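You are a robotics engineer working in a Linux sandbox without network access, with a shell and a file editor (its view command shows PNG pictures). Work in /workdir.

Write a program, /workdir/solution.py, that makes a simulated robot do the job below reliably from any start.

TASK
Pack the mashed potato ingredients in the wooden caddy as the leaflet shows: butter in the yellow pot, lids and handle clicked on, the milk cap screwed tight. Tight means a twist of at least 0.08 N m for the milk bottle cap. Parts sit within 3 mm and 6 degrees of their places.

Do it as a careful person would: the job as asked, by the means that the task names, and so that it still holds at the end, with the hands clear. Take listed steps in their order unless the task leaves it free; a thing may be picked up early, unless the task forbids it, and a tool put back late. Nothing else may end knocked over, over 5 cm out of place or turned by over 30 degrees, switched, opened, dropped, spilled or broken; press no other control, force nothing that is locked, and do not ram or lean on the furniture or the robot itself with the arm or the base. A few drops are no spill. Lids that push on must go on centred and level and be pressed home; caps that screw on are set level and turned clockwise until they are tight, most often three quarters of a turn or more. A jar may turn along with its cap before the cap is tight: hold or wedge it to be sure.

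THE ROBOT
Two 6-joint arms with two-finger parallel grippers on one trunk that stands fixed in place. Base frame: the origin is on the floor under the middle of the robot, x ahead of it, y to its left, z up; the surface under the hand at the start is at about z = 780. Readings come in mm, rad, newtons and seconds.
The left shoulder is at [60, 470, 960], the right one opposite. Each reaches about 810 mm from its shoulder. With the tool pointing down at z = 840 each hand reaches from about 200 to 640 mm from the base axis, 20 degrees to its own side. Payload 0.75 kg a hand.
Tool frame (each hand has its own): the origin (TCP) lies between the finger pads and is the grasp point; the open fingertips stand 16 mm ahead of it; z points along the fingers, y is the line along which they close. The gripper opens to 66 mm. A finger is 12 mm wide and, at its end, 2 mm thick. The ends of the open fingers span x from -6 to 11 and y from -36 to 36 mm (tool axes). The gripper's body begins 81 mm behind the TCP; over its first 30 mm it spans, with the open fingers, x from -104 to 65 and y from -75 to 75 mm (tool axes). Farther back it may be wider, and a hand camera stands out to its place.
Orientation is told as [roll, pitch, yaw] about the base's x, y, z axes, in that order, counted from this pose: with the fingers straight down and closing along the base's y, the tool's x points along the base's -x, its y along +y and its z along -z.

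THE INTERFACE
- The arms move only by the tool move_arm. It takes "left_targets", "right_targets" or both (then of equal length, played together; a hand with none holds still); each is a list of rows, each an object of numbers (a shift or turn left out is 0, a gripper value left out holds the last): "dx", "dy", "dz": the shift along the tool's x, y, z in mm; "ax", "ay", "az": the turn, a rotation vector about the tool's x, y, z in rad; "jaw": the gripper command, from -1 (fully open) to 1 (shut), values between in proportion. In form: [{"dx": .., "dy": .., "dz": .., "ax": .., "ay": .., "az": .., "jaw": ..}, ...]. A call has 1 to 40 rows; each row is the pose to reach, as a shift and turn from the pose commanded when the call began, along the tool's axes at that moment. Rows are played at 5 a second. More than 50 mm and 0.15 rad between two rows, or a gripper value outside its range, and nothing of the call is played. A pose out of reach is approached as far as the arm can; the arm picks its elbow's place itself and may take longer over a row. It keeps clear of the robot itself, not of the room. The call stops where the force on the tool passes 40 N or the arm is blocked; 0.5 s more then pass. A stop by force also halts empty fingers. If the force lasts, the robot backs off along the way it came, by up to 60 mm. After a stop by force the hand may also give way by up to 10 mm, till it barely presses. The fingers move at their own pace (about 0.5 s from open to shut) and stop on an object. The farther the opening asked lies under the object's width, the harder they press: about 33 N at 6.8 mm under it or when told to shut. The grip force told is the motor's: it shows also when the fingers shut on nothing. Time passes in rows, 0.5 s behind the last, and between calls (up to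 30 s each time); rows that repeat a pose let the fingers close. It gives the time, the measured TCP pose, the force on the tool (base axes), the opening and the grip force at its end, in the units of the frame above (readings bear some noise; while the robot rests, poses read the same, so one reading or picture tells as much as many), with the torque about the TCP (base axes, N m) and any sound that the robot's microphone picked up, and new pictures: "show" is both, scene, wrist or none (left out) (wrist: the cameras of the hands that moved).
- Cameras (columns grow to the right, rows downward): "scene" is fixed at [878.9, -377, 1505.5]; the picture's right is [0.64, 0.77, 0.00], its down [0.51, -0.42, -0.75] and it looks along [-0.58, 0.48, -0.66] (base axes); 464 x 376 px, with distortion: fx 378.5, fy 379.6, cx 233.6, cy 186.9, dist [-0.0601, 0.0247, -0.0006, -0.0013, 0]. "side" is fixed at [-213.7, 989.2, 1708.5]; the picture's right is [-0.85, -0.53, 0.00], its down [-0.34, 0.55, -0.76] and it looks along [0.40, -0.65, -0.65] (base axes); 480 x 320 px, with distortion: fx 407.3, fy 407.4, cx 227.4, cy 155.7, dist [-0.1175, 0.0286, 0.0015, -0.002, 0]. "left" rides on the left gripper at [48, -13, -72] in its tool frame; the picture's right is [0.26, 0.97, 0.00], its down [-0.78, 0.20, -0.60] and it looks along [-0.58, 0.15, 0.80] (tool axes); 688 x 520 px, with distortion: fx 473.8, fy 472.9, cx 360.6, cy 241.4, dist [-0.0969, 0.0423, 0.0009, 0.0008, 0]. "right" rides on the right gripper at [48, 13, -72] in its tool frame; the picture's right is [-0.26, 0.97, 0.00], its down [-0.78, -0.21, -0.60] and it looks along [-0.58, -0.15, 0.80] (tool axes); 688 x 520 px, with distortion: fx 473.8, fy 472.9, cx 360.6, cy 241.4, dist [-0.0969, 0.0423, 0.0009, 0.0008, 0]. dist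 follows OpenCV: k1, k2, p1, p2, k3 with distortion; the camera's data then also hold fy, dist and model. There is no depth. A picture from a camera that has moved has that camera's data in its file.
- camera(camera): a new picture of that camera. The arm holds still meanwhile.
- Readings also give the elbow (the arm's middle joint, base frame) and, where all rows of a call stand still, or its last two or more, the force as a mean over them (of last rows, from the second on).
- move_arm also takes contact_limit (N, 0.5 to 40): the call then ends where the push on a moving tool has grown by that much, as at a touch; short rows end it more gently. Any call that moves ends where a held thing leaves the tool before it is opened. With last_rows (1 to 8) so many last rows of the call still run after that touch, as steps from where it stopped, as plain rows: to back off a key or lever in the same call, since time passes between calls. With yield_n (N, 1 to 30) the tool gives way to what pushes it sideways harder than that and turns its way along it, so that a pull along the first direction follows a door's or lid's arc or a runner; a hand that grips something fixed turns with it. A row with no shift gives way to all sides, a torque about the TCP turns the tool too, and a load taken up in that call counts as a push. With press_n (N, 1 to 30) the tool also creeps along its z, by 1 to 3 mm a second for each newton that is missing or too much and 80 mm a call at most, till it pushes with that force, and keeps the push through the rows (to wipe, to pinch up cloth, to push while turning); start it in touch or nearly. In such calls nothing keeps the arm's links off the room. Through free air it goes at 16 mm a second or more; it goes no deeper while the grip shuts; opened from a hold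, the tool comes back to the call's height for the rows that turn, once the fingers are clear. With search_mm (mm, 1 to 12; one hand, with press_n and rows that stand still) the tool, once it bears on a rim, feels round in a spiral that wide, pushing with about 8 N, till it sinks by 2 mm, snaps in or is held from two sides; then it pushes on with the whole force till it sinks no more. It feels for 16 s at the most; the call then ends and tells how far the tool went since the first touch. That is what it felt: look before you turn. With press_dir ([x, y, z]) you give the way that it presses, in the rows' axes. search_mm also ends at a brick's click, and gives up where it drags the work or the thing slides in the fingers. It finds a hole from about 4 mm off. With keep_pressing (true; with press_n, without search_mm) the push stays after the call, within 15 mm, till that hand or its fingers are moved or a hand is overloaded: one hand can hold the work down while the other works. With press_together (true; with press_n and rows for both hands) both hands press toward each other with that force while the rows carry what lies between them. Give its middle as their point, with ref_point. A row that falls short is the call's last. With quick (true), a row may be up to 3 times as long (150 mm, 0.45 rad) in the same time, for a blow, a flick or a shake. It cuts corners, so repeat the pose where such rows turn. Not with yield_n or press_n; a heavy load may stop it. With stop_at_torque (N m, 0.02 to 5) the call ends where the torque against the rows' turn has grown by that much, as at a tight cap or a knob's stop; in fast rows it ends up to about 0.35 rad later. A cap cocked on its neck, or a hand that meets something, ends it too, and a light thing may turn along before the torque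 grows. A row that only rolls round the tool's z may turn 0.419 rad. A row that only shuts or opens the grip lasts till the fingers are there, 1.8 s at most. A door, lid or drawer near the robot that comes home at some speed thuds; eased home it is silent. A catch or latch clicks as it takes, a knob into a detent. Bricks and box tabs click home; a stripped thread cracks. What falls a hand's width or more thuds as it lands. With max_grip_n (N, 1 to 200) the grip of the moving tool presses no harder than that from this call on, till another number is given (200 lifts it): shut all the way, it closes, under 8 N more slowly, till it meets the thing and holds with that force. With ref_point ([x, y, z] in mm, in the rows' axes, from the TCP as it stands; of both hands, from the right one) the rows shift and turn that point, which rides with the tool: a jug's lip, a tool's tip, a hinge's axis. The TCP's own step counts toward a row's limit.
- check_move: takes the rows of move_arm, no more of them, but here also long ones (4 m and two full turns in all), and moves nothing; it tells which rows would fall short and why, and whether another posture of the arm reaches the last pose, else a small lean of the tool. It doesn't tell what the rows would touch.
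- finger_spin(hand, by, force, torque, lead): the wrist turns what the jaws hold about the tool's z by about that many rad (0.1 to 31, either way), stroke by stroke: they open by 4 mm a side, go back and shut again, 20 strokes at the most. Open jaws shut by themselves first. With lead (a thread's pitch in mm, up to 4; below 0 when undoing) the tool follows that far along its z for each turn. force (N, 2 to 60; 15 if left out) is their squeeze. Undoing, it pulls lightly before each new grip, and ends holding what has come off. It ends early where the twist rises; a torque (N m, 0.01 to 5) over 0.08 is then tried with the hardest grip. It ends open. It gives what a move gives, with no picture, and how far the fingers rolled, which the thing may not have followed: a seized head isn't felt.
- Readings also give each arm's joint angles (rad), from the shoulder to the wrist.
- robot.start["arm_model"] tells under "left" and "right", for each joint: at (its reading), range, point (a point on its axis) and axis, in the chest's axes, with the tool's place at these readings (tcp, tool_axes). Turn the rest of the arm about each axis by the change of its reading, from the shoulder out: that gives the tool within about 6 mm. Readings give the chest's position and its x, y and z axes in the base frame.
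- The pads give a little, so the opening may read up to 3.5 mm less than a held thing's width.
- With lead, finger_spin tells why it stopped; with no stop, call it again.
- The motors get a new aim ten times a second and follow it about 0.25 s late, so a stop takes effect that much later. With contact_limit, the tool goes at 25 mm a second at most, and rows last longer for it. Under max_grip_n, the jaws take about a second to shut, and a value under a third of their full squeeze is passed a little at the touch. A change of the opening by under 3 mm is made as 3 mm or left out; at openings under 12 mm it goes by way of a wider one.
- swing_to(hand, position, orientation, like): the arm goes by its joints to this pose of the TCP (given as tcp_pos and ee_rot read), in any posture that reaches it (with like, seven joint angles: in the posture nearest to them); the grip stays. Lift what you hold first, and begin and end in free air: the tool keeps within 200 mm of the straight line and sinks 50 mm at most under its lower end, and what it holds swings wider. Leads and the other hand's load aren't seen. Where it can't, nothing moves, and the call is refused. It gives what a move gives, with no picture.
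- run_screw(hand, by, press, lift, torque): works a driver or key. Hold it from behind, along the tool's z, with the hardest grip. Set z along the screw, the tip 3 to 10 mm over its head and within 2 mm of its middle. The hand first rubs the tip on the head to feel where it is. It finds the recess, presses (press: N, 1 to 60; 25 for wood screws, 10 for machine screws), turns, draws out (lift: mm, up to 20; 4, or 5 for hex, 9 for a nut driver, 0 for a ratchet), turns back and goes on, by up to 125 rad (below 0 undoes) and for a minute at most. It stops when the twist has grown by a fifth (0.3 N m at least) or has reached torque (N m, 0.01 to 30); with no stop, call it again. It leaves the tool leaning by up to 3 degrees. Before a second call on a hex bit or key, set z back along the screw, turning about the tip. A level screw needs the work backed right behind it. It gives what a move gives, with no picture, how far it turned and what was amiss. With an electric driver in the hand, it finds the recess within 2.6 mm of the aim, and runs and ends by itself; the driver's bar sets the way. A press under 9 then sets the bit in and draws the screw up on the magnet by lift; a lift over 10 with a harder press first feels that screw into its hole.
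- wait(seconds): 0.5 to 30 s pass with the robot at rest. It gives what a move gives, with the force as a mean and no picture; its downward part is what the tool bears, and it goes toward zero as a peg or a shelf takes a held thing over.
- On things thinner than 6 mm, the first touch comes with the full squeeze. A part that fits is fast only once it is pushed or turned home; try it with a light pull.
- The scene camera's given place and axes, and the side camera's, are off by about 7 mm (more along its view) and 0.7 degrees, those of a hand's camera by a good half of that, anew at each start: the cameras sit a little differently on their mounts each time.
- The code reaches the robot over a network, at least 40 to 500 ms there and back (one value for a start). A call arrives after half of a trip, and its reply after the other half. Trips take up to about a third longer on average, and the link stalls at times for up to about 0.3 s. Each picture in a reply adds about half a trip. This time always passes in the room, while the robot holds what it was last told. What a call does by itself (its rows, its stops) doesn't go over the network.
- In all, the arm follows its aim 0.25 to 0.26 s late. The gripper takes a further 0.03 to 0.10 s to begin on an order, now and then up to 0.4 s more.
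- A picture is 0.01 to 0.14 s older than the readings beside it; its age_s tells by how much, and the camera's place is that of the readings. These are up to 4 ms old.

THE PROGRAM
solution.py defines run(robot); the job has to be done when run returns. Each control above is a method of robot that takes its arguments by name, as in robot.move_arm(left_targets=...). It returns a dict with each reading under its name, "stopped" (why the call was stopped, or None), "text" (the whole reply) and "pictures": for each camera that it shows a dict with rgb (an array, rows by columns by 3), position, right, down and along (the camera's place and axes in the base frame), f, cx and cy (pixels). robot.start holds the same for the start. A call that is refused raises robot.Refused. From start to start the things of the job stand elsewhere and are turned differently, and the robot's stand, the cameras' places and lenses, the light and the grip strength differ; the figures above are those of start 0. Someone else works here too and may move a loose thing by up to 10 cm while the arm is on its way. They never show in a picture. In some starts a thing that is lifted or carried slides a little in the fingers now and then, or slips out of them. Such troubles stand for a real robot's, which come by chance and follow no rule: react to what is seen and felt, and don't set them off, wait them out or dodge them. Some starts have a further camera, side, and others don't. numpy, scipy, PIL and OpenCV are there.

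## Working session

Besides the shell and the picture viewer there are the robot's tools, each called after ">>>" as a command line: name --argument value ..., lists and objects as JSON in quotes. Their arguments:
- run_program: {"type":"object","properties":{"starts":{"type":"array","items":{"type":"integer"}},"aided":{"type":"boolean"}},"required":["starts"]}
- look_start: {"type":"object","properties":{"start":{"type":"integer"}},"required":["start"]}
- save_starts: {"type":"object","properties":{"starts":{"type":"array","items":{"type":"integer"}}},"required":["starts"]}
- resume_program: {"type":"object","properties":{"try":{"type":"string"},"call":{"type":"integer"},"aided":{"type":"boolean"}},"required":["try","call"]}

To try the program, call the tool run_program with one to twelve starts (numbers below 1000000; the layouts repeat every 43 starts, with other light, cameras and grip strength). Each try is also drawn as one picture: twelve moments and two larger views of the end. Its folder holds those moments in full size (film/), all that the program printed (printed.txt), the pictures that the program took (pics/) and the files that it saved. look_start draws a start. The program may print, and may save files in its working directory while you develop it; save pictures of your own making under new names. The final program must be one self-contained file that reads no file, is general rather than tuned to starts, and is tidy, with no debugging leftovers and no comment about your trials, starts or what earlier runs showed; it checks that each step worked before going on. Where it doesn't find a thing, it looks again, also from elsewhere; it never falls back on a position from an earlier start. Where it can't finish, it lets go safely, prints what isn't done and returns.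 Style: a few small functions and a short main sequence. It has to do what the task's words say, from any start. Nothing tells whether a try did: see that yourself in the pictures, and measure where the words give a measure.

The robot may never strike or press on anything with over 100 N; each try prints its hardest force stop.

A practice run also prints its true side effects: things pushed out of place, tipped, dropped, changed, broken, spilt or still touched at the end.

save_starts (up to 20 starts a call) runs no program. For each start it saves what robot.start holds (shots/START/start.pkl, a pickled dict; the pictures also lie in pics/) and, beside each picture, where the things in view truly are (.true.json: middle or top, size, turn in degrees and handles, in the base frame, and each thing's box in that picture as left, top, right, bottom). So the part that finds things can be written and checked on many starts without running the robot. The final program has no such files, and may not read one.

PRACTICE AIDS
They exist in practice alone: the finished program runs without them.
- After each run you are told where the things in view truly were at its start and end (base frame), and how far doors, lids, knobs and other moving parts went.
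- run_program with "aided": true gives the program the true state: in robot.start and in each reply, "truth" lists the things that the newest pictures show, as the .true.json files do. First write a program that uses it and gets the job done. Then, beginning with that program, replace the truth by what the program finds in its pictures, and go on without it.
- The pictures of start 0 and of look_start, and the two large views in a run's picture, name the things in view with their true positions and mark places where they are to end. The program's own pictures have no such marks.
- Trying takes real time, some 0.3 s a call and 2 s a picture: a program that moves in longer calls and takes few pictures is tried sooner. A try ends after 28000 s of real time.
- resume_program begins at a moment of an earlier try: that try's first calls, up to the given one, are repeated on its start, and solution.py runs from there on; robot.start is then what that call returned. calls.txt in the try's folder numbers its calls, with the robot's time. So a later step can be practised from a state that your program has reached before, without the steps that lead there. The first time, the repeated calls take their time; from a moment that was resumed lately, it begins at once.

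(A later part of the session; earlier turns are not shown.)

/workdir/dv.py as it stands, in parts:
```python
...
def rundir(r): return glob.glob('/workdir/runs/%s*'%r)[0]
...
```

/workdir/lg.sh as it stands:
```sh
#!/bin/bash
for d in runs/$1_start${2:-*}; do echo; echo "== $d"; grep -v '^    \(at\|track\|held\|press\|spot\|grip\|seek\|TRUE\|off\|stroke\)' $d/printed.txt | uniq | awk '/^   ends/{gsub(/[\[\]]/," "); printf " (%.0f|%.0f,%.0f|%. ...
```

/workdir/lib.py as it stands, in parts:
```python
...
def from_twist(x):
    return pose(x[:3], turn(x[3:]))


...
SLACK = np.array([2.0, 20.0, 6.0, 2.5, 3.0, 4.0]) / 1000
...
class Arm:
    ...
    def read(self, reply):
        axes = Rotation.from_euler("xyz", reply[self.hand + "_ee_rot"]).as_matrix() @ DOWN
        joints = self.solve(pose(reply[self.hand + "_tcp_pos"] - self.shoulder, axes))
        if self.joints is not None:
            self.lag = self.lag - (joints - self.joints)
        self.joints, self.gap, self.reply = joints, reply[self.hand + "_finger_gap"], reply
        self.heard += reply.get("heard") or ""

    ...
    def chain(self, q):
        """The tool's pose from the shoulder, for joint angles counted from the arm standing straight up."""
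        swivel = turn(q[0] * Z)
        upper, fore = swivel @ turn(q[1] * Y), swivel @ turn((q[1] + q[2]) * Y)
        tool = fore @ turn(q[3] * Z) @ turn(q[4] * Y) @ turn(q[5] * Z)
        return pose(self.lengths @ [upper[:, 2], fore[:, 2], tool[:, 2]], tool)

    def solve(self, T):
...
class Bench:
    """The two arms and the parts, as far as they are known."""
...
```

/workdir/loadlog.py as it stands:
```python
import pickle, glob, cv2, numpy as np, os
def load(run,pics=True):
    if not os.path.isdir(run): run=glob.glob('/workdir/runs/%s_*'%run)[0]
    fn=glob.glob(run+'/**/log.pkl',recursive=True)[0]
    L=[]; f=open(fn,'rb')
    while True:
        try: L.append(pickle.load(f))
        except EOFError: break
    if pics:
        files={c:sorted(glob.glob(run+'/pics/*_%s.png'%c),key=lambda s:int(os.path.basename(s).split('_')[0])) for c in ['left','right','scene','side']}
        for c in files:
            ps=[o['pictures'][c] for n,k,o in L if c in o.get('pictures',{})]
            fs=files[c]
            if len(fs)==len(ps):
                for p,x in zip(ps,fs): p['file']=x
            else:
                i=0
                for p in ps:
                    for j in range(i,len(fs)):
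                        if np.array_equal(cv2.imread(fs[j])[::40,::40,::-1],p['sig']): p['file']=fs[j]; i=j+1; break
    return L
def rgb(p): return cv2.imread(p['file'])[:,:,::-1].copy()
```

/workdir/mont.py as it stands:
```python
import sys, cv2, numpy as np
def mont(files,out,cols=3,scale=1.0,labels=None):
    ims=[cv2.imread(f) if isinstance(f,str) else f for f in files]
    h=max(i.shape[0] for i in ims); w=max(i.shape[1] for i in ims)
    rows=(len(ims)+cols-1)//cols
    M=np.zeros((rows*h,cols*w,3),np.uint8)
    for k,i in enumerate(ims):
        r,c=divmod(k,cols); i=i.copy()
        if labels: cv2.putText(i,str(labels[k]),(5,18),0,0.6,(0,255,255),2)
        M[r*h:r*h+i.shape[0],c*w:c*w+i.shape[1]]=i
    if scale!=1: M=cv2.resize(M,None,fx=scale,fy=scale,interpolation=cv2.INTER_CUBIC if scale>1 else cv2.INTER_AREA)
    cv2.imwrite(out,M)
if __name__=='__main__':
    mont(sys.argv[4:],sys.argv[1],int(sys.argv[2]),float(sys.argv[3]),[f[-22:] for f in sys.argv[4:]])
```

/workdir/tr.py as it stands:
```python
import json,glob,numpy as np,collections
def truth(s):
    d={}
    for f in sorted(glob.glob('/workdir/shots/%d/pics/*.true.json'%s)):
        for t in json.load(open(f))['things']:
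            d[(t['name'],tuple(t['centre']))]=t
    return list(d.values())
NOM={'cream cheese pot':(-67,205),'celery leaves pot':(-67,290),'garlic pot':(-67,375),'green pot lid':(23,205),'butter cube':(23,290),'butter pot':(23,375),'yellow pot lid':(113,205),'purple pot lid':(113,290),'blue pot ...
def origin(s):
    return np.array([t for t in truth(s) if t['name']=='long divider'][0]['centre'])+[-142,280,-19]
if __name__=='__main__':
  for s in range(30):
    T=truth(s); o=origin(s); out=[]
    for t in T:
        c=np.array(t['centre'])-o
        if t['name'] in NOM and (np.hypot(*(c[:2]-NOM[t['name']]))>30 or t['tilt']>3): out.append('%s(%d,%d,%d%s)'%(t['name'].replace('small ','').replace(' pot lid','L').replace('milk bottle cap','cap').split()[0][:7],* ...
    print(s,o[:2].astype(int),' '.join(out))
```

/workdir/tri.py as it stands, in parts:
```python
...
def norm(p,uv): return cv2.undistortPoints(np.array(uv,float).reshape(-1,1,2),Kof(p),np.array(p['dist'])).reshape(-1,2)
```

```bash
cd /workdir; pkill -f mem.log; awk 'NR%3==2{print $3}' mem.log | sort -n | tail -1
./lg.sh 040 9 45 | cut -c1-420; ./lg.sh 040 13 24 | cut -c1-420
```

```text
2224

== runs/040_start9

long divider right False cost 4.78 tilt 25 t247 call 65
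long divider left 0.59 tilt 15 t342 call 90 (2|-2,41|-3,41) (-2|-0,18|0,30) (-0|0,11|-0,19) (-1|-0,1|-0,1)
left short divider right False cost 1.19 tilt 30 t473 call 132
left short divider left 0.32 tilt 5 t526 call 151
  ! the fingers missed the left short divider
left short divider left 0.23 tilt 5 t577 call 169 (1|0,55|-1,54) (-0|-2,31|-0,32) (1|1,22|0,31) (-0|-0,15|-1,26) (1|1,18|-1,18) (0|5,3|-0,0) (1|4,3|2,1)
right short divider right 1.76 tilt 35 t776 call 228 (1|-1,54|1,57) (1|1,28|1,27) (-3|-1,16|2,32) (-3|2,21|1,29) (-1|3,18|2,17) (0|4,-1|4,-1)
yellow pot left 0.44 tilt 20 t947 call 286
green pot left 0.06 tilt 10 t1009 call 308
blue pot left 0.07 tilt 10 t1050 call 325
purple pot left 0.00 tilt 0 t1094 call 343
butter left 0.48 tilt 20 t1136 call 361
yellow lid left 0.45 tilt 25 t1195 call 388
green lid left 0.23 tilt 10 t1254 call 415
blue lid left 0.32 tilt 15 t1301 call 438
purple lid left 0.25 tilt 10 t1395 call 482
milk bottle right 0.73 tilt 30 t1440 call 504
milk cap right 1.07 tilt 35 t1504 call 527
salt right 0.46 tilt 25 t1728 call 621
  ! the salt is not where it was, or out of reach
salt right 0.48 tilt 25 t1762 call 634
pepper right 0.19 tilt 15 t1841 call 662
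  ! the right hand finds no free way
pepper right 0.14 tilt 15 t1922 call 689
salt top right 0.47 tilt 20 t1988 call 716
pepper top right 0.26 tilt 15 t2064 call 753
  ! the right hand finds no free way
pepper top right 0.26 tilt 15 t2152 call 779
handle left 2.47 tilt 53 t2249 call 822 (-0|-11,39|-3,46) (7|-1,20|-9,24) (7|-1,21|-10,28) (7|8,25|-7,29) (7|7,27|-6,28) (-1|14,24|2,29) (-2|2,23|-3,34) (4|-2,26|-11,32) (1|0,24|-2,34) (3|-1,25|-4,34) (-2|1,5|3,25) (-0|1,5|1,8) (-0|1,2|1,1)
  ! the yellow lid is not seen in its place
  ! the yellow lid is not to be seen
wall 5402 waited 4826 cpu 385 MB 308 calls 1212
Traceback (most recent call last):
  File "solution.py", line 1981, in run
    real_run(robot)
    ~~~~~~~~^^^^^^^
  File "solution.py", line 1822, in run
    pack(bench, part)
    ~~~~^^^^^^^^^^^^^
  File "solution.py", line 1979, in pack

== runs/040_start13

long divider right 1.60 tilt 15 t222 call 64 (-2|-2,40|-1,43) (0|-1,18|-4,28) (-1|0,16|0,18) (-1|0,0|1,-0)
left short divider right 0.43 tilt 15 t368 call 112 (-12|-2,56|-0,56) (0|-1,33|-3,32) (-1|3,18|-1,33) (-1|3,16|-0,15) (0|1,-0|4,-2)
right short divider right 0.25 tilt 5 t531 call 164 (-8|-4,55|-1,54) (0|2,30|1,31) (-1|-1,20|1,29) (-0|1,14|1,21) (0|-2,2|1,0)
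yellow pot left 2.97 tilt 50 t689 call 214
green pot left 1.35 tilt 40 t772 call 246
blue pot left 1.06 tilt 35 t833 call 274
purple pot left 0.49 tilt 25 t926 call 313
butter left False cost 0.04 tilt 5 t977 call 333
butter right 0.78 tilt 20 t1025 call 353
yellow lid left False cost 0.97 tilt 30 t1086 call 377
yellow lid right 0.98 tilt 25 t1138 call 394
green lid left 1.31 tilt 40 t1216 call 428
  ! the green lid does not snap home
green lid right 0.17 tilt 0 t1312 call 471
  ! the green lid is not where it was, or out of reach
  ! the green lid is not to be seen
Given up: the green lid does not come to sit in its place. Not packed: green lid, blue lid, purple lid, milk bottle, milk cap, salt, pepper, salt top, pepper top, handle
wall 3598 waited 3206 cpu 235 MB 308 calls 993
```

```bash
cd /workdir && for s in 3 20 18 0 25 16; do ./lg.sh 040 $s 60 | sed 's/ t[0-9]* call / @/; s/ tilt / t/; s/right/R/; s/left /L /' | tr '\n' ';' | cut -c1-2600; echo; done
```

```text
;== runs/040_start20;;long divider R 0.36 t10 @63 (2|2,44|3,43) (0|0,26|1,25) (-1|0,11|-1,28) (-1|-0,12|2,26) (1|-0,11|-1,13) (-1|1,2|0,1);L short divider R 1.34 t30 @119 (-1|-3,47|-1,49) (-0|-1,27|-2,28) (-2|-0,16|2,28) (-1|-0,18|1,19) (-1|1,0|6,3) (-1|-1,30|2,33) (-1|-2,15|1,22) (0|-1,15|0,17) (-0|-2,3|0,3);R short divider right 0.23 t5 @193 (2|1,56|1,56) (-3|-0,29|0,30) (-0|-0,19|1,29) (0|-1,18|0,21) (-0|-1,-0|-0,0);yellow pot L 0.02 t0 @245;green pot L 0.01 t0 @269;  ! the L hand finds no free way;green pot L 0.01 t0 @298;blue pot L 0.02 t5 @325;purple pot L 1.84 t50 @343;butter L 1.18 t20 @365;yellow lid L 0.17 t10 @384;green lid L 0.18 t0 @412;blue lid L 0.17 t0 @435;purple lid L 0.17 t0 @458;milk bottle R 0.02 t5 @479;milk cap R 0.03 t5 @501;salt R 0.02 t0 @558;pepper R 0.00 t0 @583;salt top R 0.31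 t5 @611;pepper top R 0.12 t5 @640;  ! the R hand finds no free way;pepper top R 0.16 t5 @669;handle L 0.34 t22 @716 (-4|-3,35|-6,36) (-0|1,16|-0,30) (-0|-1,10|-1,11) (0|0,1|0,2);The caddy is packed.;wall 3598 waited 3190 cpu 240 MB 307 calls 778;

;== runs/040_start18;;long divider R 1.06 t25 @65 (2|-2,48|-1,47) (-1|-1,10|-1,26) (-1|-1,9|2,26) (-1|0,10|-1,18) (-1|1,5|1,5) (1|0,-2|0,-2);L short divider R False cost 0.69 t15 @122;L short divider left 0.19 t5 @143 (-0|-2,53|-3,53) (-0|-1,27|-2,27) (-1|0,17|-1,27) (-0|-1,18|-1,17) (1|2,1|-0,-0);R short divider right 0.70 t20 @193 (1|-1,53|0,54) (-1|-3,32|-2,33) (-1|-2,15|-0,25) (-2|0,15|-0,17) (0|-1,4|-0,3) (0|-1,0|2,-1);yellow pot L 0.17 t15 @251;green pot L 0.02 t5 @273;blue pot L 0.06 t5 @293;purple pot L 0.00 t0 @318;butter L 0.19 t15 @339;yellow lid L 0.74 t10 @362;green lid L 0.21 t0 @393;blue lid L 0.17 t0 @414;purple lid L 0.17 t0 @441;milk bottle R 0.30 t20 @469;milk cap R 0.43 t20 @492;salt R 0.15 t15 @581;  ! the R hand finds no free way;salt R 0.15 t15 @621;pepper R 1.41 t45 @645;  ! the R hand finds no free way;pepper R 0.02 t5 @671;  ! the R hand finds no free way;pepper R 0.02 t5 @695;salt top R 0.23 t10 @721;pepper top R 0.12 t5 @751;  ! the R hand finds no free way;pepper top R 0.15 t5 @775;handle L 1.50 t44 @826 (-12|-0,42|4,56) (-0|0,15|-6,27) (-1|0,12|-0,14) (0|-1,2|-0,1);The caddy is packed.;wall 3969 waited 3544 cpu 252 MB 307 calls 893;

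;== runs/040_start0;;long divider R 0.51 t15 @65 (8|-0,39|2,38) (-0|-0,16|-1,27) (-0|0,15|-1,19) (-1|1,-0|0,-0);L short divider left 2.26 t35 @107 (1|-0,53|-2,52) (-0|-0,32|0,32) (-0|-1,18|-0,29) (1|-0,15|-2,14) (-3|0,-0|-0,-1);R short divider right 0.38 t10 @153 (-1|-2,56|-1,57) (0|-3,32|-2,32) (-0|-1,19|0,28) (-1|-0,17|0,17) (0|-1,0|-0,0);yellow pot L 0.04 t5 @203;  ! the L hand finds no free way;yellow pot L 0.04 t5 @234;  ! the L hand finds no free way;yellow pot L 0.04 t5 @260;  ! the L hand finds no free way;yellow pot L 0.04 t5 @288;  ! the L hand finds no free way;yellow pot L 0.04 t5 @312;green pot L 0.00 t0 @333;blue pot L 0.02 t0 @356;purple pot L 0.00 t0 @375;butter L 0.03 t0 @398;yellow lid L 0.17 t5 @425;green lid L 0.18 t0 @453;blue lid L 0.17 t5 @492;purple lid L 0.17 t0 @523;milk bottle R 0.06 t10 @543;milk cap R 0.30 t10 @569;salt R 0.02 t5 @634;  ! the R hand finds no free way;salt R 0.02 t5 @660;pepper R 0.00 t0 @686;  ! the R hand finds no free way;pepper R 0.00 t0 @714;salt top R 0.12 t0 @741;pepper top R 0.10 t0 @772;handle L 0.10 t10 @831 (-5|-6,39|-6,40) (-0|1,16|2,30) (-1|1,5|0,10) (0|1,2|0,0);The caddy is packed.;wall 3848 waited 3422 cpu 288 MB 308 calls 896;

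;== runs/040_start25;;long divider R 1.29 t30 @65 (-2|1,41|-0,48) (0|-0,17|-1,27) (-0|1,21|0,23) (-0|-0,15|-1,26) (1|0,19|-1,21) (-0|0,-1|0,-0);L short divider R False cost 0.18 t0 @118;L short divider left 0.24 t5 @136 (0|-1,56|-2,56) (-1|2,31|-0,30) (0|3,20|2,29) (-0|-1,13|-2,13) (-1|1,1|-1,1);R short divider right 0.80 t25 @188 (-1|-0,44|1,59) (-0|2,31|3,30) (-2|-0,21|2,32) (-2|-1,17|1,28) (0|-0,19|1,17) (0|-7,3|-5,2) (1|1,33|-2,34) (-1|-0,20|2,29) (0|0,15|1,13) (0|-4,3|0,-0);yellow pot L 0.16 t15 @273;green pot L 0.00 t0 @296;blue pot L 0.02 t5 @317;  ! the L hand finds no free way;blue pot L 0.02 t5 @343;purple pot L 0.00 t0 @367;butter L 0.17 t15 @388;yellow lid L 0.27 t15 @409;green lid L 0.17 t0 @433;blue lid L 0.17 t0 @452;purple lid L 0.17 t0 @479;  ! the purple lid is not where it was, or out of reach;purple lid L 0.20 t0 @492;milk bottle R 0.27 t20 @515;milk cap R 0.46 t20 @545;salt R 0.12 t10 @625;  ! the R hand finds no free way;salt R 0.14 t10 @656;pepper R 1.52 t50 @689;salt top R 0.19 t10 @717;pepper top R 0.16 t5 @740;handle L 1.48 t44 @784 (-3|0,44|-1,50) (3|0,13|7,27) (-1|1,3|-1,22) (0|-0,10|-1,10) (-1|1,3|0,2);  ! the yellow lid is not where it was, or out of reach;The caddy is packed.;wall 4429 waited 4026 cpu 229 MB 301 calls 892;

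;== runs/040_start16;;long divider R 0.37 t10 @65 (2|2,41|3,40) (-0|-0,16|-2,27) (0|-0,18|-1,16) (-1|0,1|0,0);L short divider R 0.48 t15 @113 (2|0,54|1,51) (-1|-1,31|-3,34) (-3|0,18|2,28) (-1|1,17|2,15) (1|-1,0|-2,-0);R short divider right 0.23 t5 @160 (2|-3,56|-2,55) (-0|1,30|2,32) (1|-0,20|-0,32) (-0|0,18|1,15) (0|-0,1|0,0);yellow pot L 1.06 t35 @210;green pot L 0.49 t20 @237;blue pot L 0.28 t20 @263;purple pot L 0.14 t10 @283;butter L 1.49 t35 @302;yellow lid L 0.97 t35 @330;green lid L 0.41 t20 @357;blue lid L 0.35 t20 @378;purple lid L 0.23 t10 @431;milk bottle R 0.02 t5 @453;milk cap R 0.02 t5 @478;salt R 0.03 t0 @533;pepper R 0.01 t0 @559;salt top R 0.13 t0 @585;pepper top R 0.11 t0 @609;handle R 1.45 t44 @646 (-7|5,41|6,43) (-1|-0,12|-4,27) (-1|-1,12|-0,15) (-0|-0,3|-0,2);The caddy is packed.;wall 3338 waited 3034 cpu 150 MB 309 calls 701;
```

```bash
cd /workdir && cat > seg.sh <<'E'
#!/bin/bash
# seg.sh RUN start 'regex' [lines]: the log from the first line matching regex
f=runs/$1_start$2/dev.txt; [ -f $f ] || f=runs/$1_start$2/printed.txt
awk -v p="$3" '$0~p{f=1} f' $f | head -${4:-20} | cut -c1-${5:-170}
E
chmod +x seg.sh; for s in 16 25 18; do ./seg.sh 040 $s '^butter' 14; done; grep -i -l cheese runs/040_start16/*.txt; grep -i 'cheese\|broken' runs/040_start16/calls.txt | head -3; cat > cl.py <<'E'
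from dv import *
import sys
L=loadlog.load(rundir(sys.argv[1]),False)
for k in range(int(sys.argv[2]),int(sys.argv[3])):
    n,kw,o=L[k]; h='right' if 'right_targets' in kw else 'left'; rows=kw[h+'_targets']
    print(k,h[0],len(rows),kw.get('show') or '',kw.get('max_grip_n') or '',o[h+'_tcp_pos'],np.round(o[h+'_force']),o[h+'_finger_gap'],o[h+'_finger_force'],o.get('heard') or '',(o['stopped'] or '')[:60])
E
python3 cl.py 040_start16 302 331
```

```text
butter left True cost 1.49 tilt 35 t990 call 302
    spot butter q0.78 n57 [1.2 2.2 -0.4 -0.1 0.0 2.0]
    grip [-0.7 0.1 0.5 0.3 -0.1 0.1] F [-1.6 0.7 -0.5] gap 24.1 
    track caddy q0.76 n298 [0.0 2.0 -0.3 -0.5 0.0 -0.0]
    held butter q0.79 n62 [-0.1 0.4 -0.6 1.1 0.0 -0.0]
    spot yellow pot q0.90 n63 [0.3 0.0 0.4 0.0 -0.0 0.0]
    at 46 [-0.9 -0.6 49.5 -0.2 0.1 -0.0] F [-3.9 4.2 -1.2] gap 24.1 
    at 21 [-0.7 0.3 20.4 0.1 0.3 -0.0] F [-3.9 4.3 -1.0] gap 24.1 
    track caddy q0.76 n452 [0.0 0.1 -0.2 -0.0 0.1 -0.0]
    spot butter q0.90 n73 [-0.9 -2.2 -0.1 -0.1 -0.1 0.9]
    off butter [0.1 -4.3 0.6]
    TRUE butter [36.9 -4.6 22.0 47.0] tilt 0
yellow lid left True cost 0.97 tilt 35 t1061 call 330
    spot yellow lid q0.74 n77 [-1.1 1.3 1.0 -0.4 -0.2 -0.1]
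butter left True cost 0.17 tilt 15 t1236 call 388
    spot butter q0.93 n57 [1.6 -0.6 -0.6 -0.0 0.1 2.4]
    grip [-1.3 0.1 -0.5 0.1 -0.2 -0.1] F [0.3 -0.3 -0.1] gap 23.8 
    track caddy q0.83 n269 [-0.8 0.3 0.5 0.2 0.1 0.2]
    held butter q0.93 n51 [1.0 -0.7 -1.6 2.4 1.7 0.1]
    spot yellow pot q0.82 n86 [0.3 -0.2 -0.3 -0.2 -0.0 -0.0]
    at 46 [0.9 -0.5 46.2 -0.2 -0.2 -0.0] F [-2.5 2.1 -1.5] gap 23.8 
    at 16 [0.4 0.2 17.3 0.1 0.2 0.0] F [0.0 0.2 0.0] gap 23.8 
    track caddy q0.87 n194 [0.4 -0.4 -0.1 -0.1 -0.2 -0.3]
    spot butter q0.94 n31 [-2.2 1.6 0.2 -0.0 0.0 -0.2]
    off butter [-2.0 2.6 0.3]
    TRUE butter [36.0 2.4 22.0 47.0] tilt 0
yellow lid left True cost 0.27 tilt 15 t1290 call 409
    spot yellow lid q0.83 n77 [-0.0 -0.5 0.8 -0.0 -0.2 -0.0]
butter left True cost 0.19 tilt 15 t964 call 339
    spot butter q0.92 n54 [1.3 -1.0 -0.2 -0.0 0.1 1.8]
    grip [-0.8 -0.4 -1.0 0.3 -0.1 0.3] F [-1.2 -0.3 -0.5] gap 23.9 
    track caddy q0.79 n360 [0.1 -0.4 -0.7 -0.3 -0.1 -0.3]
    held butter q0.87 n52 [1.0 -1.1 -1.2 -0.0 0.2 -0.1]
    spot yellow pot q0.76 n75 [0.2 0.4 0.1 -0.0 -0.0 -0.0]
    at 46 [0.3 -0.1 47.4 -0.1 -0.1 0.0] F [-0.9 1.6 -1.0] gap 23.9 
    at 15 [-0.3 0.6 16.5 0.2 0.2 0.0] F [0.4 -1.2 -0.1] gap 23.9 
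    track caddy q0.81 n197 [0.1 0.0 0.4 0.2 -0.1 0.2]
    spot butter q0.91 n30 [-1.8 3.5 0.1 -0.1 0.0 0.2]
    off butter [-2.3 4.8 1.2]
    TRUE butter [36.0 4.0 22.0 47.0] tilt 0
yellow lid left True cost 0.74 tilt 10 t1014 call 362
    spot yellow lid q0.81 n54 [1.3 -1.2 0.9 -0.0 0.0 -0.0]
302 l 1 wrist  [423.4, 33.0, 886.1] [ 1. -1. -0.] 66.1 0.0  
303 l 3   [423.4, 33.0, 886.1] [ 2. -4.  2.] 66.1 0.1  
304 l 27   [477.3, 183.2, 895.9] [ 1. -1.  0.] 66.1 0.1  
305 l 17   [490.3, 249.7, 856.3] [ 1.  1. -1.] 66.1 0.1  
306 l 1 wrist  [490.2, 249.7, 856.4] [ 0.  0. -1.] 66.1 0.1  
307 l 7   [489.3, 251.9, 834.2] [ 2.  0. -1.] 38.9 0.1  
308 l 4   [489.9, 253.1, 835.1] [-0.  1.  0.] 38.9 0.0  
309 l 7   [492.3, 245.2, 821.0] [ 2.  0. -1.] 38.9 0.0  
310 l 3  4 [491.9, 245.3, 821.2] [-2.  1. -0.] 24.1 3.8  
311 l 9   [490.8, 246.2, 840.9] [-0.  0. -1.] 24.1 3.8  
312 l 22   [504.1, -38.3, 889.5] [ 2. -2.  1.] 24.1 4.1  
313 l 11   [504.1, -14.7, 889.2] [ 2. -1. -0.] 24.1 3.7  
314 l 1 wrist  [503.9, -14.9, 889.2] [ 2. -2. -1.] 24.1 3.2  
315 l 11   [501.9, -38.3, 887.7] [-3.  3. -1.] 24.1 3.6  
316 l 7   [501.9, -38.8, 882.0] [ 1. -0. -3.] 24.1 3.6  
317 l 4   [500.1, -39.0, 884.5] [ 5. -4.  0.] 24.1 3.3  
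318 l 4   [503.4, -38.2, 887.8] [ 4. -4.  0.] 24.1 3.1  
319 l 4   [500.6, -38.9, 890.7] [ 2. -3.  0.] 24.1 4.2  
320 l 4   [502.1, -38.1, 888.7] [-4.  3. -1.] 24.1 3.7  
321 l 4   [500.5, -39.2, 890.2] [-4.  4. -1.] 24.1 3.3  
322 l 15   [502.6, -40.5, 860.8] [ 4. -2.  0.] 24.1 3.9  
323 l 4   [500.9, -38.2, 857.8] [ 7. -6.  3.] 24.1 3.5  
324 l 4   [501.9, -37.3, 861.9] [-3.  2.  0.] 24.1 3.8  
325 l 4   [501.0, -39.7, 863.4] [ 1. -1.  0.] 24.1 3.5  
326 l 4   [500.6, -38.6, 861.2] [-4.  4. -1.] 24.1 3.3  
327 l 3   [500.9, -39.6, 861.9] [ 2. -3.  0.] 28.1 0.1  
328 l 9   [495.9, -26.9, 878.8] [-4.  3. -2.] 28.1 0.1  
329 l 3   [497.5, -27.2, 879.7] [ 3. -3. -1.] 66.1 0.0  
330 l 1 wrist  [497.5, -27.2, 879.8] [ 2. -2.  0.] 66.1 0.0  
```

```bash
cd /workdir && ls runs/040_start16 | head -40 | tr '\n' ' '; tail -3 runs/040_start16/calls.txt | cut -c1-300; python3 - <<'E'
from dv import *
for r in ['036_start6','036_start14','037_start0','037_start3','037_start9']+['040_start%d'%s for s in (0,3,9,13,16,18,20,25)]:
    L=loadlog.load(rundir(r),False)
    big=[o[('right' if 'right_targets' in kw else 'left')+'_finger_force'] for n,kw,o in L if kw.get('max_grip_n')==200]
    for k,(n,kw,o) in enumerate(L):
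        if kw.get('max_grip_n')==4:
            h='right' if 'right_targets' in kw else 'left'
            j=k
            while L[j][2][h+'_finger_gap']<26: j+=1
            print(r,k,'full',np.median(big),'dt %.2f'%(o['time']-L[k-1][2]['time']),'from',L[k-1][2][h+'_finger_gap'],'gap',o[h+'_finger_gap'],'ff',o[h+'_finger_force'],max(L[i][2][h+'_finger_force'] for i in range(k,j)),'F',max(np.linalg.norm(L[i][2][h+'_force']).round() for i in range(k,j)))
E
./seg.sh 040 16 '^blue pot' 12; ./seg.sh 040 16 '^blue lid' 36
```

```text
calls.txt ck_blue_lid_378.pkl ck_blue_pot_263.pkl ck_butter_302.pkl ck_green_lid_357.pkl ck_green_pot_237.pkl ck_handle_646.pkl ck_left_short_divider_113.pkl ck_long_divider_65.pkl ck_milk_bottle_453.pkl ck_milk_cap_478.pkl ck_pepper_559.pkl ck_pepper_top_609.pkl ck_purple_lid_431.pkl ck_purple_pot_283.pkl ck_right_short_divider_160.pkl ck_salt_533.pkl ck_salt_top_585.pkl ck_yellow_lid_330.pkl ck_yellow_pot_210.pkl film film.png log.pkl pics printed.txt solution.py views.pkl 699 2081.4 s move_arm
700 2082.6 s move_arm
701 2088.2 s move_arm
036_start6 239 full 32.9 dt 2.80 from 38.5 gap 23.8 ff 4.3 4.7 F 8.0
036_start14 225 full 32.9 dt 2.50 from 39.1 gap 23.9 ff 3.4 3.9 F 6.0
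037_start0 385 full 33.0 dt 2.20 from 39.0 gap 24.0 ff 3.4 3.6 F 5.0
037_start3 315 full 32.9 dt 2.30 from 38.8 gap 24.0 ff 4.1 4.4 F 10.0
037_start9 437 full 33.0 dt 2.90 from 38.6 gap 24.0 ff 3.7 4.4 F 6.0
040_start0 408 full 33.0 dt 2.50 from 39.0 gap 24.0 ff 4.3 5.0 F 5.0
040_start3 491 full 33.0 dt 2.20 from 38.4 gap 24.0 ff 4.2 4.6 F 7.0
040_start9 367 full 32.8 dt 2.40 from 39.0 gap 24.1 ff 4.0 4.0 F 7.0
040_start13 343 full 33.0 dt 2.30 from 38.6 gap 23.8 ff 4.2 4.7 F 5.0
040_start13 364 full 33.0 dt 2.40 from 38.9 gap 23.5 ff 5.7 6.5 F 7.0
040_start16 310 full 32.9 dt 2.60 from 38.9 gap 24.1 ff 3.8 4.2 F 10.0
040_start18 345 full 33.05 dt 2.20 from 38.6 gap 23.9 ff 4.4 4.6 F 8.0
040_start20 372 full 33.05 dt 2.10 from 38.6 gap 24.6 ff 5.0 5.3 F 4.0
040_start25 396 full 32.9 dt 3.00 from 38.6 gap 23.8 ff 4.7 5.4 F 4.0
blue pot left True cost 0.28 tilt 20 t887 call 263
    spot blue pot q0.83 n176 [-0.5 -0.0 -0.2 0.1 0.2 0.0]
    grip [-0.8 -0.9 -0.6 0.2 -0.1 -0.0] F [-0.2 -0.5 0.7] gap 43.2 heard: crack
    track caddy q0.85 n192 [0.3 -0.8 -0.5 0.0 -0.0 -0.1]
    held blue pot q0.54 n147 [3.1 -3.9 -1.7 -1.9 -1.0 -0.1]
    held blue pot q0.55 n145 [7.1 -4.9 -3.5 -1.7 -3.5 0.1]
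    held blue pot q0.56 n147 [6.8 -4.6 -3.5 -1.4 -4.9 0.3]
    at 46 [0.6 0.2 46.6 -0.1 -0.1 0.0] F [-2.8 3.0 -1.9] gap 43.2 
    at 2 [-0.3 -0.3 0.1 -0.2 0.1 -0.0] F [3.8 -3.7 1.6] gap 43.2 
    track caddy q0.75 n177 [0.3 -0.1 -0.4 0.1 0.0 0.2]
    spot blue pot q0.53 n152 [-1.2 3.2 -0.3 -0.2 -0.1 0.0]
    off blue pot [-1.5 2.9 -0.3]
blue lid left True cost 0.35 tilt 20 t1179 call 378
    spot blue lid q0.75 n77 [0.6 1.2 -0.0 -0.0 2.2 -0.8]
    grip [-0.2 -0.6 -0.4 0.2 -0.1 0.1] F [-0.7 0.6 0.3] gap 55.4 
    track caddy q0.79 n198 [0.4 -0.2 -0.4 0.0 -0.1 -0.1]
    held blue lid q0.80 n74 [0.1 -0.3 -0.8 0.5 0.4 0.0]
    spot blue pot q0.65 n75 [-1.5 -1.0 -0.0 0.0 0.1 -0.0]
    at 11 [-0.5 0.3 9.3 0.2 0.0 0.0] F [2.0 -2.9 0.9] gap 55.4 
    at 0 [-0.8 -0.1 2.7 0.1 0.1 0.0] F [-1.5 1.7 -1.1] gap 55.4 
    press 8 
    press 14 snap
    at 2 [0.3 -0.3 3.1 0.2 -0.1 0.0] F [-0.3 0.6 -0.3] gap 55.4 
    track caddy q0.72 n150 [0.8 -0.4 -0.7 0.0 0.1 0.1]
    spot blue lid q0.77 n63 [2.1 -1.5 -0.3 0.0 0.2 -0.0]
    off blue lid [2.4 -1.8 -0.6]
    TRUE blue lid [37.3 74.4 54.0 67.0] tilt 0
    track caddy q0.72 n159 [0.0 0.1 -0.0 0.0 -0.0 -0.0]
    spot blue lid q0.58 n78 [-1.3 -0.3 0.8 0.1 0.1 0.0]
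    grip [-0.4 0.2 1.0 -0.0 -0.2 0.2] F [3.1 -2.5 1.7] gap 55.4 
    at 2 [0.0 -0.3 0.2 0.0 -0.1 0.0] F [0.8 -1.0 -1.2] gap 55.4 
    track caddy q0.72 n149 [-0.3 -0.3 0.0 -0.1 0.0 0.1]
    spot blue lid q0.77 n71 [-1.6 1.8 1.6 -0.2 -0.1 -0.0]
    off blue lid [-1.6 1.5 1.8]
    TRUE blue lid [36.3 75.4 54.0 67.0] tilt 0
    track caddy q0.72 n144 [0.1 0.5 -0.1 0.1 0.0 -0.1]
    spot blue lid q0.74 n78 [-0.4 0.1 0.4 -0.1 0.1 -0.0]
    grip [-1.3 -0.7 -0.8 0.1 -0.3 -0.0] F [-2.6 1.3 1.4] gap 55.4 
    at 2 [-0.1 0.4 2.3 0.1 0.0 -0.0] F [-2.5 2.8 -0.7] gap 55.4 
    track caddy q0.73 n149 [0.0 -0.4 -0.3 -0.0 -0.1 0.1]
    spot blue lid q0.75 n76 [0.4 -0.2 -0.1 -0.1 0.1 -0.0]
    off blue lid [0.3 0.2 2.2]
    TRUE blue lid [38.3 73.3 54.0 67.0] tilt 0
purple lid left True cost 0.23 tilt 10 t1300 call 431
    spot purple lid q0.77 n76 [0.1 -0.3 0.3 0.0 -0.1 0.0]
    grip [-0.8 0.2 -0.2 -0.0 -0.1 -0.2] F [0.1 -0.5 -0.3] gap 55.1 
    track caddy q0.77 n213 [-0.4 -0.1 0.9 -0.1 0.0 -0.3]
    held purple lid q0.84 n72 [-0.1 -0.0 0.0 -1.1 -1.6 -0.0]
```

```bash
cd /workdir && for d in runs/03[67]_* runs/040_*; do echo -n "${d#runs/}: "; awk '/ (True|False) cost/{n=$1; if($2=="pot"||$2=="lid"||$2=="top"||$2=="cap"||$2=="bottle") n=substr($1,1,2) $2} /^    grip/{match($0,/gap [0-9.]+/); g=substr($0,RSTART+4,RLENGTH-4); if(n!~/long|left|right|handle/) printf "%s %s%s, ", n, g, ($0~/heard/?"!":"")}' $d/printed.txt; echo; done | cut -c1-420; grep -h 'heard' runs/040_*/printed.txt | grep -o 'heard.*' | sort | uniq -c; ./seg.sh 040 25 '^blue pot' 22
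```

```text
036_start14: yepot 48.6, grpot 49.0, blpot 45.2, pupot 49.0, butter 23.9, yelid 55.5, grlid 54.7, bllid 55.1, pulid 54.7, mibottle 45.2, micap 33.4, micap 33.8, salt 26.6, pepper 26.6, satop 27.4, petop 27.4, 
036_start6: yepot 48.3, grpot 48.8, blpot 45.0, blpot 43.9, pupot 48.6, butter 23.8, yelid 55.4, grlid 55.0, bllid 55.4, pulid 55.0, mibottle 44.5, micap 33.1, micap 33.1, salt 26.6, pepper 26.6, satop 26.8, petop 27.0, 
037_start0: yepot 48.5, grpot 49.0, blpot 44.5, blpot 44.0, pupot 49.0, butter 24.0, yelid 55.2, yelid 55.2, grlid 54.5, bllid 54.8, pulid 54.8, mibottle 43.5, micap 33.8, micap 34.0, salt 26.5, pepper 26.5, satop 27.2, petop 27.5, 
037_start20: 
037_start3: yepot 48.8, grpot 49.2, blpot 44.8, blpot 44.4, pupot 48.8, butter 24.0, yelid 55.2, grlid 55.2, bllid 55.2, bllid 55.2, pulid 55.2, mibottle 44.4, micap 34.0, salt 26.4, pepper 26.4, satop 27.2, petop 27.2, 
037_start9: yepot 48.3, yepot 48.8, grpot 49.3, blpot 44.4, pupot 48.6, butter 24.0, yelid 55.2, grlid 55.4, bllid 55.2, pulid 55.3, mibottle 45.4, micap 33.7, micap 33.8, micap 33.8, 
040_start0: yepot 48.0, yepot 48.2, yepot 48.2, yepot 48.0, yepot 48.2, grpot 49.2, blpot 45.2, pupot 49.0, butter 24.0, yelid 55.5, grlid 55.0, grlid 55.0, bllid 55.5, pulid 55.2, mibottle 45.0, micap 33.8, salt 26.5, salt 26.5, pepper 26.5, pepper 26.5, satop 27.2, petop 27.5, 
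040_start13: yepot 48.7, grpot 48.7, blpot 44.8, blpot 44.2, pupot 48.7, butter 23.8, butter 23.5, yelid 54.6, yelid 55.2, grlid 54.9, 
040_start16: yepot 48.4, grpot 49.3, blpot 43.2!, pupot 49.3, butter 24.1, yelid 55.4, grlid 54.8, bllid 55.4, bllid 55.4, bllid 55.4, pulid 55.1, mibottle 44.7, micap 33.6, salt 26.4, pepper 26.4, satop 27.5, petop 27.3, 
040_start18: yepot 48.6, grpot 49.3, blpot 44.1, pupot 48.6, butter 23.9, yelid 54.9, grlid 54.8, bllid 54.6, pulid 54.6, mibottle 43.5, micap 34.0, salt 26.6, salt 26.6, pepper 26.4, pepper 26.4, pepper 26.4, satop 27.2, petop 27.5, petop 27.4, petop 54.8, 
040_start20: yepot 48.2, grpot 48.6, grpot 48.6, blpot 44.6, pupot 48.6, butter 24.6, yelid 55.4, grlid 55.4, bllid 55.4, pulid 55.0, mibottle 45.3, micap 33.4, salt 26.4, pepper 26.6, satop 27.4, petop 27.5, petop 27.5, 
040_start25: yepot 48.3, grpot 49.3, blpot 43.8, blpot 43.4!, pupot 48.6, butter 23.8, yelid 54.6, grlid 54.6, bllid 54.6, pulid 55.0, mibottle 45.4, micap 33.4, salt 26.6, salt 26.6, pepper 26.6, satop 27.4, petop 27.5, 
040_start3: yepot 48.4, grpot 49.2, blpot 44.8, blpot 44.8, blpot 43.6, pupot 48.8, butter 24.0, yelid 55.2, grlid 55.2, bllid 55.2, bllid 55.2, bllid 55.2, pulid 55.2, mibottle 44.8, micap 34.0, salt 26.4, salt 26.4, pepper 26.4, pepper 26.4, pepper 26.4, pepper 26.4, pepper 26.4, pepper 26.4, pepper 26.4, pepper 26.4, satop 27.2, petop 27.2, 
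040_start9: yepot 48.7, grpot 48.9, blpot 44.4, pupot 49.2, butter 24.1, yelid 55.3, grlid 55.3, bllid 55.2, bllid 55.2, pulid 55.3, mibottle 45.6, micap 33.6, salt 26.4, pepper 26.4, pepper 26.5, satop 27.2, petop 27.5, petop 27.5, 
      2 heard: crack
blue pot left True cost 0.02 tilt 5 t1047 call 317
    spot blue pot q0.86 n182 [0.5 0.3 -0.6 -0.1 0.1 0.0]
    grip [0.1 0.6 -0.5 0.0 -0.1 -0.2] F [1.2 -1.1 0.8] gap 43.8 
    track caddy q0.73 n262 [-0.1 0.1 0.4 0.3 0.2 0.0]
    held blue pot q0.51 n157 [3.5 -2.0 -1.6 -0.8 -2.2 0.0]
    held blue pot q0.57 n160 [4.6 -1.9 -4.0 -0.0 -2.8 0.1]
    held blue pot q0.52 n158 [4.4 -2.1 -0.5 -0.7 -3.7 0.0]
Trying again: the left hand finds no free way
    at 8 [-0.6 -0.2 8.0 -0.1 0.0 -0.0] F [2.2 -0.6 -1.0] gap 43.8 
    at 0 [-1.3 0.9 -0.8 0.2 0.3 0.0] F [0.6 -0.4 -2.0] gap 43.8 
    track caddy q0.77 n769 [-0.2 0.8 -0.1 -0.1 0.0 -0.0]
blue pot left True cost 0.02 tilt 5 t1130 call 343
    spot blue pot q0.70 n162 [-3.6 -2.3 -3.1 -0.1 -0.4 0.0]
    grip [-0.9 -0.3 -0.2 0.2 -0.1 -0.3] F [0.2 0.8 0.5] gap 43.4 heard: crack
    track caddy q0.69 n265 [0.1 -0.8 0.4 0.0 0.0 0.0]
    held blue pot q0.53 n154 [3.4 -1.5 -0.7 -0.6 -2.7 0.0]
    held blue pot q0.55 n159 [5.6 -1.5 0.8 -0.7 -5.3 0.1]
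    held blue pot q0.55 n162 [4.4 -1.3 -0.7 0.1 -4.6 0.1]
    at 46 [0.5 -0.7 47.5 -0.2 -0.2 -0.0] F [-2.9 1.6 -1.1] gap 43.4 
    at 2 [0.2 0.4 1.5 0.1 0.1 -0.0] F [-2.4 1.2 -2.1] gap 43.4 
    track caddy q0.68 n230 [0.3 -0.2 -0.3 -0.2 -0.1 0.0]
    spot blue pot q0.57 n155 [-2.2 1.0 0.8 -0.0 0.3 0.0]
```

```bash
cd /workdir && for s in 0 3 18 20 9 25; do grep -B4 'no free way' runs/040_start$s/printed.txt | grep -v '^--' | cut -c1-110 | head -10; done | head -64; python3 cl.py 040_start0 208 222
```

```text
    spot yellow pot q0.84 n185 [-0.6 0.7 0.4 -0.0 -0.1 0.0]
    grip [-1.8 0.8 -2.1 -0.1 -0.7 -0.1] F [-1.9 -0.1 0.7] gap 48.0 
    track caddy q0.83 n215 [-0.2 0.1 0.7 -0.1 -0.0 0.1]
    held yellow pot q0.80 n160 [-0.1 -0.1 0.5 0.2 0.2 0.0]
Trying again: the left hand finds no free way
    spot yellow pot q0.87 n185 [0.9 -0.6 0.6 -0.0 -0.2 0.0]
    grip [-0.3 -0.2 -0.1 0.1 0.1 -0.1] F [0.7 0.1 -1.0] gap 48.2 
    track caddy q0.82 n214 [0.1 0.5 0.6 0.2 -0.3 -0.1]
    held yellow pot q0.82 n164 [-0.4 0.2 0.3 0.1 0.2 -0.0]
Trying again: the left hand finds no free way
    track caddy q0.74 n211 [0.4 -0.2 0.1 -0.0 0.2 -0.0]
    held blue pot q0.64 n136 [2.7 -3.0 -1.5 -0.7 -0.9 -0.0]
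    held blue pot q0.67 n135 [6.9 -4.6 -3.0 -1.4 -1.7 0.0]
    held blue pot q0.62 n132 [-1.1 -1.7 -0.2 -0.2 -0.0 -0.1]
Trying again: the left hand finds no free way
    at -1 [4.0 2.6 7.5 1.1 -0.4 0.0] F [-2.6 -3.7 9.6] gap 26.4 
    at 22 [-2.2 -2.9 8.7 -1.1 0.1 0.0] F [1.3 0.7 -0.8] gap 26.4 
    track caddy q0.60 n215 [0.5 0.2 -0.2 0.0 -0.4 0.5]
    held salt q0.83 n89 [-0.1 -0.2 -0.3 -0.3 0.1 0.0]
Trying again: the right hand finds no free way
    at -1 [2.0 3.1 7.5 0.7 -0.4 0.0] F [-0.2 -2.5 9.5] gap 26.6 
    at 22 [-1.7 -2.5 10.6 -0.6 0.5 0.0] F [-1.4 -0.1 -1.3] gap 26.6 
    track caddy q0.73 n200 [0.1 -0.0 0.1 -0.1 -0.0 -0.0]
    held salt q0.91 n91 [-0.2 -0.9 -0.0 -1.2 0.3 0.0]
Trying again: the right hand finds no free way
    spot pepper q0.85 n98 [-0.1 -2.9 -0.3 3.1 0.0 2.1]
    grip [-0.1 -0.0 0.1 -0.1 -0.0 0.1] F [1.3 -1.2 0.2] gap 26.4 
    track caddy q0.66 n167 [0.2 -0.9 0.2 0.3 0.1 0.2]
    held pepper q0.88 n72 [0.0 -0.3 -0.0 -0.1 0.2 0.1]
Trying again: the right hand finds no free way
    spot green pot q0.91 n178 [-0.5 0.7 -0.7 0.2 0.3 0.0]
    grip [0.9 0.2 1.2 0.1 0.4 -0.1] F [-0.5 0.0 1.1] gap 48.6 
    track caddy q0.78 n299 [-0.1 1.1 0.2 0.1 0.2 -0.2]
    held green pot q0.89 n171 [-0.1 -0.1 0.6 -0.1 0.1 0.0]
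Trying again: the left hand finds no free way
    grip [-1.3 0.8 -3.1 0.0 -0.3 -0.7] F [-5.9 -2.7 26.8] gap 27.5 
    track caddy q0.66 n367 [-0.0 -0.9 0.6 -0.0 0.0 0.2]
    held pepper top q0.72 n69 [1.1 -0.9 2.4 -0.8 0.4 0.1]
    spot pepper q0.83 n74 [-0.2 0.1 -0.0 -0.0 -0.0 -0.0]
Trying again: the right hand finds no free way
    at 46 [-0.6 0.6 46.5 -0.1 0.3 -0.0] F [1.7 1.7 -1.4] gap 26.4 
    at 17 [0.9 1.3 22.5 0.3 -0.4 0.0] F [4.6 4.2 0.2] gap 26.4 
    track caddy q0.71 n199 [0.3 0.1 -0.5 0.0 -0.1 -0.1]
    held pepper q0.78 n84 [0.7 0.5 -0.4 0.2 -0.4 -0.0]
Trying again: the right hand finds no free way
    grip [0.8 -1.0 -0.8 0.2 0.1 -0.5] F [0.2 0.3 0.0] gap 27.5 
    track caddy q0.71 n207 [-0.2 -0.6 0.3 0.1 0.4 0.3]
    held pepper top q0.81 n70 [-0.4 -0.7 1.0 -0.8 0.2 -0.0]
    spot pepper q0.71 n54 [-0.8 -0.3 -0.3 -0.1 -0.0 -0.0]
Trying again: the right hand finds no free way
    track caddy q0.73 n262 [-0.1 0.1 0.4 0.3 0.2 0.0]
    held blue pot q0.51 n157 [3.5 -2.0 -1.6 -0.8 -2.2 0.0]
    held blue pot q0.57 n160 [4.6 -1.9 -4.0 -0.0 -2.8 0.1]
    held blue pot q0.52 n158 [4.4 -2.1 -0.5 -0.7 -3.7 0.0]
Trying again: the left hand finds no free way
    at 46 [-0.6 0.6 37.7 -0.3 0.3 -0.0] F [3.0 2.1 -1.1] gap 26.6 
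    at 17 [0.1 -1.4 15.2 -0.2 0.1 0.0] F [-1.6 -2.1 -1.3] gap 26.6 
    track caddy q0.69 n233 [-0.5 0.3 0.1 0.0 0.1 0.1]
    held salt q0.88 n89 [0.1 -0.3 -1.5 -0.5 -0.1 -0.0]
Trying again: the right hand finds no free way
208 l 6   [325.2, 463.5, 881.4] [ 2.  0. -1.] 65.8 0.1  
209 l 1 wrist  [325.2, 463.5, 881.4] [ 1.  1. -1.] 65.8 0.2  
210 l 7   [341.0, 463.1, 870.3] [-1. -0. -2.] 65.8 0.1  
211 l 4   [342.4, 463.4, 870.7] [ 1. -0. -1.] 65.8 0.1  
212 l 9   [346.7, 464.2, 848.5] [ 1.  0. -1.] 65.8 0.1  
213 l 4   [346.0, 464.3, 851.0] [-0. -1. -0.] 65.8 0.1  
214 l 4   [343.5, 464.7, 845.7] [ 1.  0. -1.] 65.8 0.0  
215 l 4   [345.7, 464.2, 849.9] [-1.  1. -1.] 65.8 0.0  
216 l 4   [341.9, 463.4, 844.2] [-0. -0. -2.] 65.8 0.0  
217 l 4   [345.9, 465.0, 849.1] [-1. -0. -0.] 65.8 0.0  
218 l 3  200 [346.2, 465.0, 849.3] [-2. -0.  1.] 48.0 32.8  
219 l 9   [346.7, 464.0, 868.5] [-0.  0.  0.] 48.0 33.0  
220 l 26   [350.0, 102.2, 900.6] [ 0. -0. -1.] 48.0 33.6  
221 l 8   [298.8, 104.3, 926.9] [-0.  0. -0.] 48.0 32.7  
```

```bash
cd /workdir && cat > sl.py <<'E'
from dv import *
import sys
def moves(r):
    L=loadlog.load(rundir(r),False)
    st=pickle.load(open(sorted(glob.glob(rundir(r)+'/ck_*'))[0],'rb'))
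    class R: start=st['start']; Refused=Exception
    b=Bench(R); A={a.hand:a for a in b.arms}; prev={}; out=[]
    for k in range(1,len(L)):
        n,kw,o=L[k]; h='right' if 'right_targets' in kw else 'left'; a=A[h]; rows=kw[h+'_targets']
        a.read(L[k-1][2]); q0=a.joints; a.read(o); q1=a.joints
        if 'dx' not in rows[0]: continue
        Q=[a.solve(a.chain(q0)@from_twist([r[x] for x in('dx','dy','dz','ax','ay','az')])) for r in rows[-4:]]
        ok=len(rows)>=4 and not o['stopped'] and np.abs(Q[-2]-Q[-3]).max()<1e-4 and np.abs(Q[-1]-Q[-2]).max()>1e-4
        way=(Q[-2]-Q[-1])/SLACK if ok else np.zeros(6)
        if ok and h in prev: out.append(dict(k=k,h=h,q0=q0,goal=Q[-1],q=q1,way=way,pway=prev[h],n=len(rows),F=np.linalg.norm(o[h+'_force']),r=np.hypot(*a.chain(q1)[:2,3]),dt=o['time']-L[k-1][2]['time']))
        prev[h]=way
    return out
if __name__=='__main__':
  for s in (0,3,9,13,16,18,20,25):
    M=moves('040_start%d'%s)
    for h in('left','right'):
        txt='%2d %s '%(s,h[0])
        for j in (0,1,2,4):
            S=[m for m in M if m['h']==h and abs(m['way'][j])>.9 and abs(m['pway'][j])>.9 and m['n']<16 and m['F']<8]
            e=np.array([(m['q']-m['goal'])[j]*np.sign(m['way'][j])*1000 for m in S]); rev=np.array([m['way'][j]*m['pway'][j]<0 for m in S]); r=np.array([m['r'] for m in S])
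            txt+='| j%d same %.1f±%.1f rev %.1f±%.1f '%(j+1,np.median(e[~rev]),e[~rev].std(),np.median(e[rev]),e[rev].std())
            if j==1: txt+='near %.1f far %.1f '%(np.median(e[rev&(r<500)]) if (rev&(r<500)).any() else 99,np.median(e[rev&(r>570)]) if (rev&(r>570)).any() else 99)
        print(txt)
E
python3 sl.py
```

```text
 0 l | j1 same 0.3±2.3 rev -0.7±3.2 | j2 same 1.1±3.4 rev 7.9±5.9 near 8.3 far -3.3 | j3 same 0.5±3.8 rev -2.6±3.4 | j5 same -0.3±3.5 rev -1.4±3.1 
 0 r | j1 same 0.2±2.2 rev 0.5±2.7 | j2 same 0.9±4.2 rev 0.7±6.1 near 6.2 far -0.4 | j3 same 0.5±6.1 rev -2.8±3.9 | j5 same 0.9±4.2 rev -0.1±4.0 
 3 l | j1 same 0.4±3.2 rev 0.3±2.3 | j2 same 0.6±4.6 rev -0.7±5.9 near -0.5 far -1.9 | j3 same 0.1±6.4 rev -0.9±7.1 | j5 same 0.3±5.6 rev 1.5±5.2 
 3 r | j1 same 0.7±2.2 rev 0.3±2.2 | j2 same 0.3±4.0 rev -1.4±5.9 near -0.6 far -2.0 | j3 same 0.4±6.3 rev -1.9±6.0 | j5 same 0.2±5.0 rev 0.5±5.1 
 9 l | j1 same 0.9±2.8 rev 0.4±2.5 | j2 same 0.5±5.9 rev 3.0±9.3 near 9.0 far 0.1 | j3 same 1.5±8.3 rev 1.6±6.3 | j5 same 1.0±6.0 rev 1.3±6.6 
 9 r | j1 same 0.9±3.4 rev -0.7±2.9 | j2 same 0.8±5.1 rev -0.4±8.7 near 5.3 far -3.3 | j3 same 1.2±7.4 rev -0.3±6.9 | j5 same 0.8±5.8 rev 0.6±5.5 
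13 l | j1 same 1.0±5.4 rev 2.2±3.9 | j2 same 2.0±7.9 rev -1.7±8.0 near 3.7 far -4.1 | j3 same 2.1±6.9 rev 2.2±7.3 | j5 same 0.8±5.6 rev 0.3±5.2 
13 r | j1 same 1.7±3.3 rev 0.2±4.3 | j2 same 2.7±6.7 rev 3.0±6.8 near 8.0 far -0.8 | j3 same 2.1±6.6 rev 3.9±7.6 | j5 same 1.9±5.5 rev 4.8±6.3 
16 l | j1 same 0.5±2.7 rev 0.9±1.9 | j2 same 0.7±4.2 rev -0.5±5.1 near 3.7 far -2.0 | j3 same -0.1±4.2 rev -0.1±5.8 | j5 same -0.2±4.4 rev 2.1±5.4 
16 r | j1 same 0.5±1.7 rev 0.2±2.6 | j2 same 0.0±3.1 rev 0.6±7.1 near 5.2 far -3.6 | j3 same 0.5±3.6 rev -1.8±4.6 | j5 same -0.6±3.6 rev 1.0±4.0 
18 l | j1 same 0.6±2.3 rev 0.4±2.3 | j2 same 0.9±5.1 rev -0.9±7.0 near 3.0 far -3.9 | j3 same 0.8±5.8 rev -0.7±7.4 | j5 same 0.3±4.9 rev 0.4±5.6 
18 r | j1 same 0.8±2.3 rev 0.6±1.9 | j2 same 1.3±5.9 rev -0.1±5.2 near 3.1 far -2.4 | j3 same -0.2±7.6 rev 2.6±7.7 | j5 same 0.3±5.5 rev 0.2±6.4 
20 l | j1 same -0.1±2.5 rev 0.4±2.1 | j2 same 0.4±3.7 rev 6.6±5.9 near 8.4 far -1.8 | j3 same 0.3±3.9 rev -0.2±3.2 | j5 same 0.2±3.2 rev 1.2±3.7 
20 r | j1 same 0.5±1.9 rev 0.5±2.3 | j2 same -0.0±4.3 rev -3.3±8.5 near -1.7 far -2.3 | j3 same 0.7±4.1 rev -0.4±6.4 | j5 same 0.7±4.0 rev 0.1±6.4 
25 l | j1 same 0.4±2.5 rev -0.8±2.5 | j2 same 0.3±4.1 rev 1.2±6.1 near 4.2 far -1.4 | j3 same 1.0±6.4 rev -0.7±4.6 | j5 same 0.3±4.9 rev 0.2±4.6 
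25 r | j1 same 0.3±3.1 rev -0.4±2.5 | j2 same -0.2±5.2 rev -0.6±6.5 near 3.8 far -2.0 | j3 same -0.2±6.2 rev 0.1±6.2 | j5 same 0.9±4.9 rev 0.2±4.8 
```

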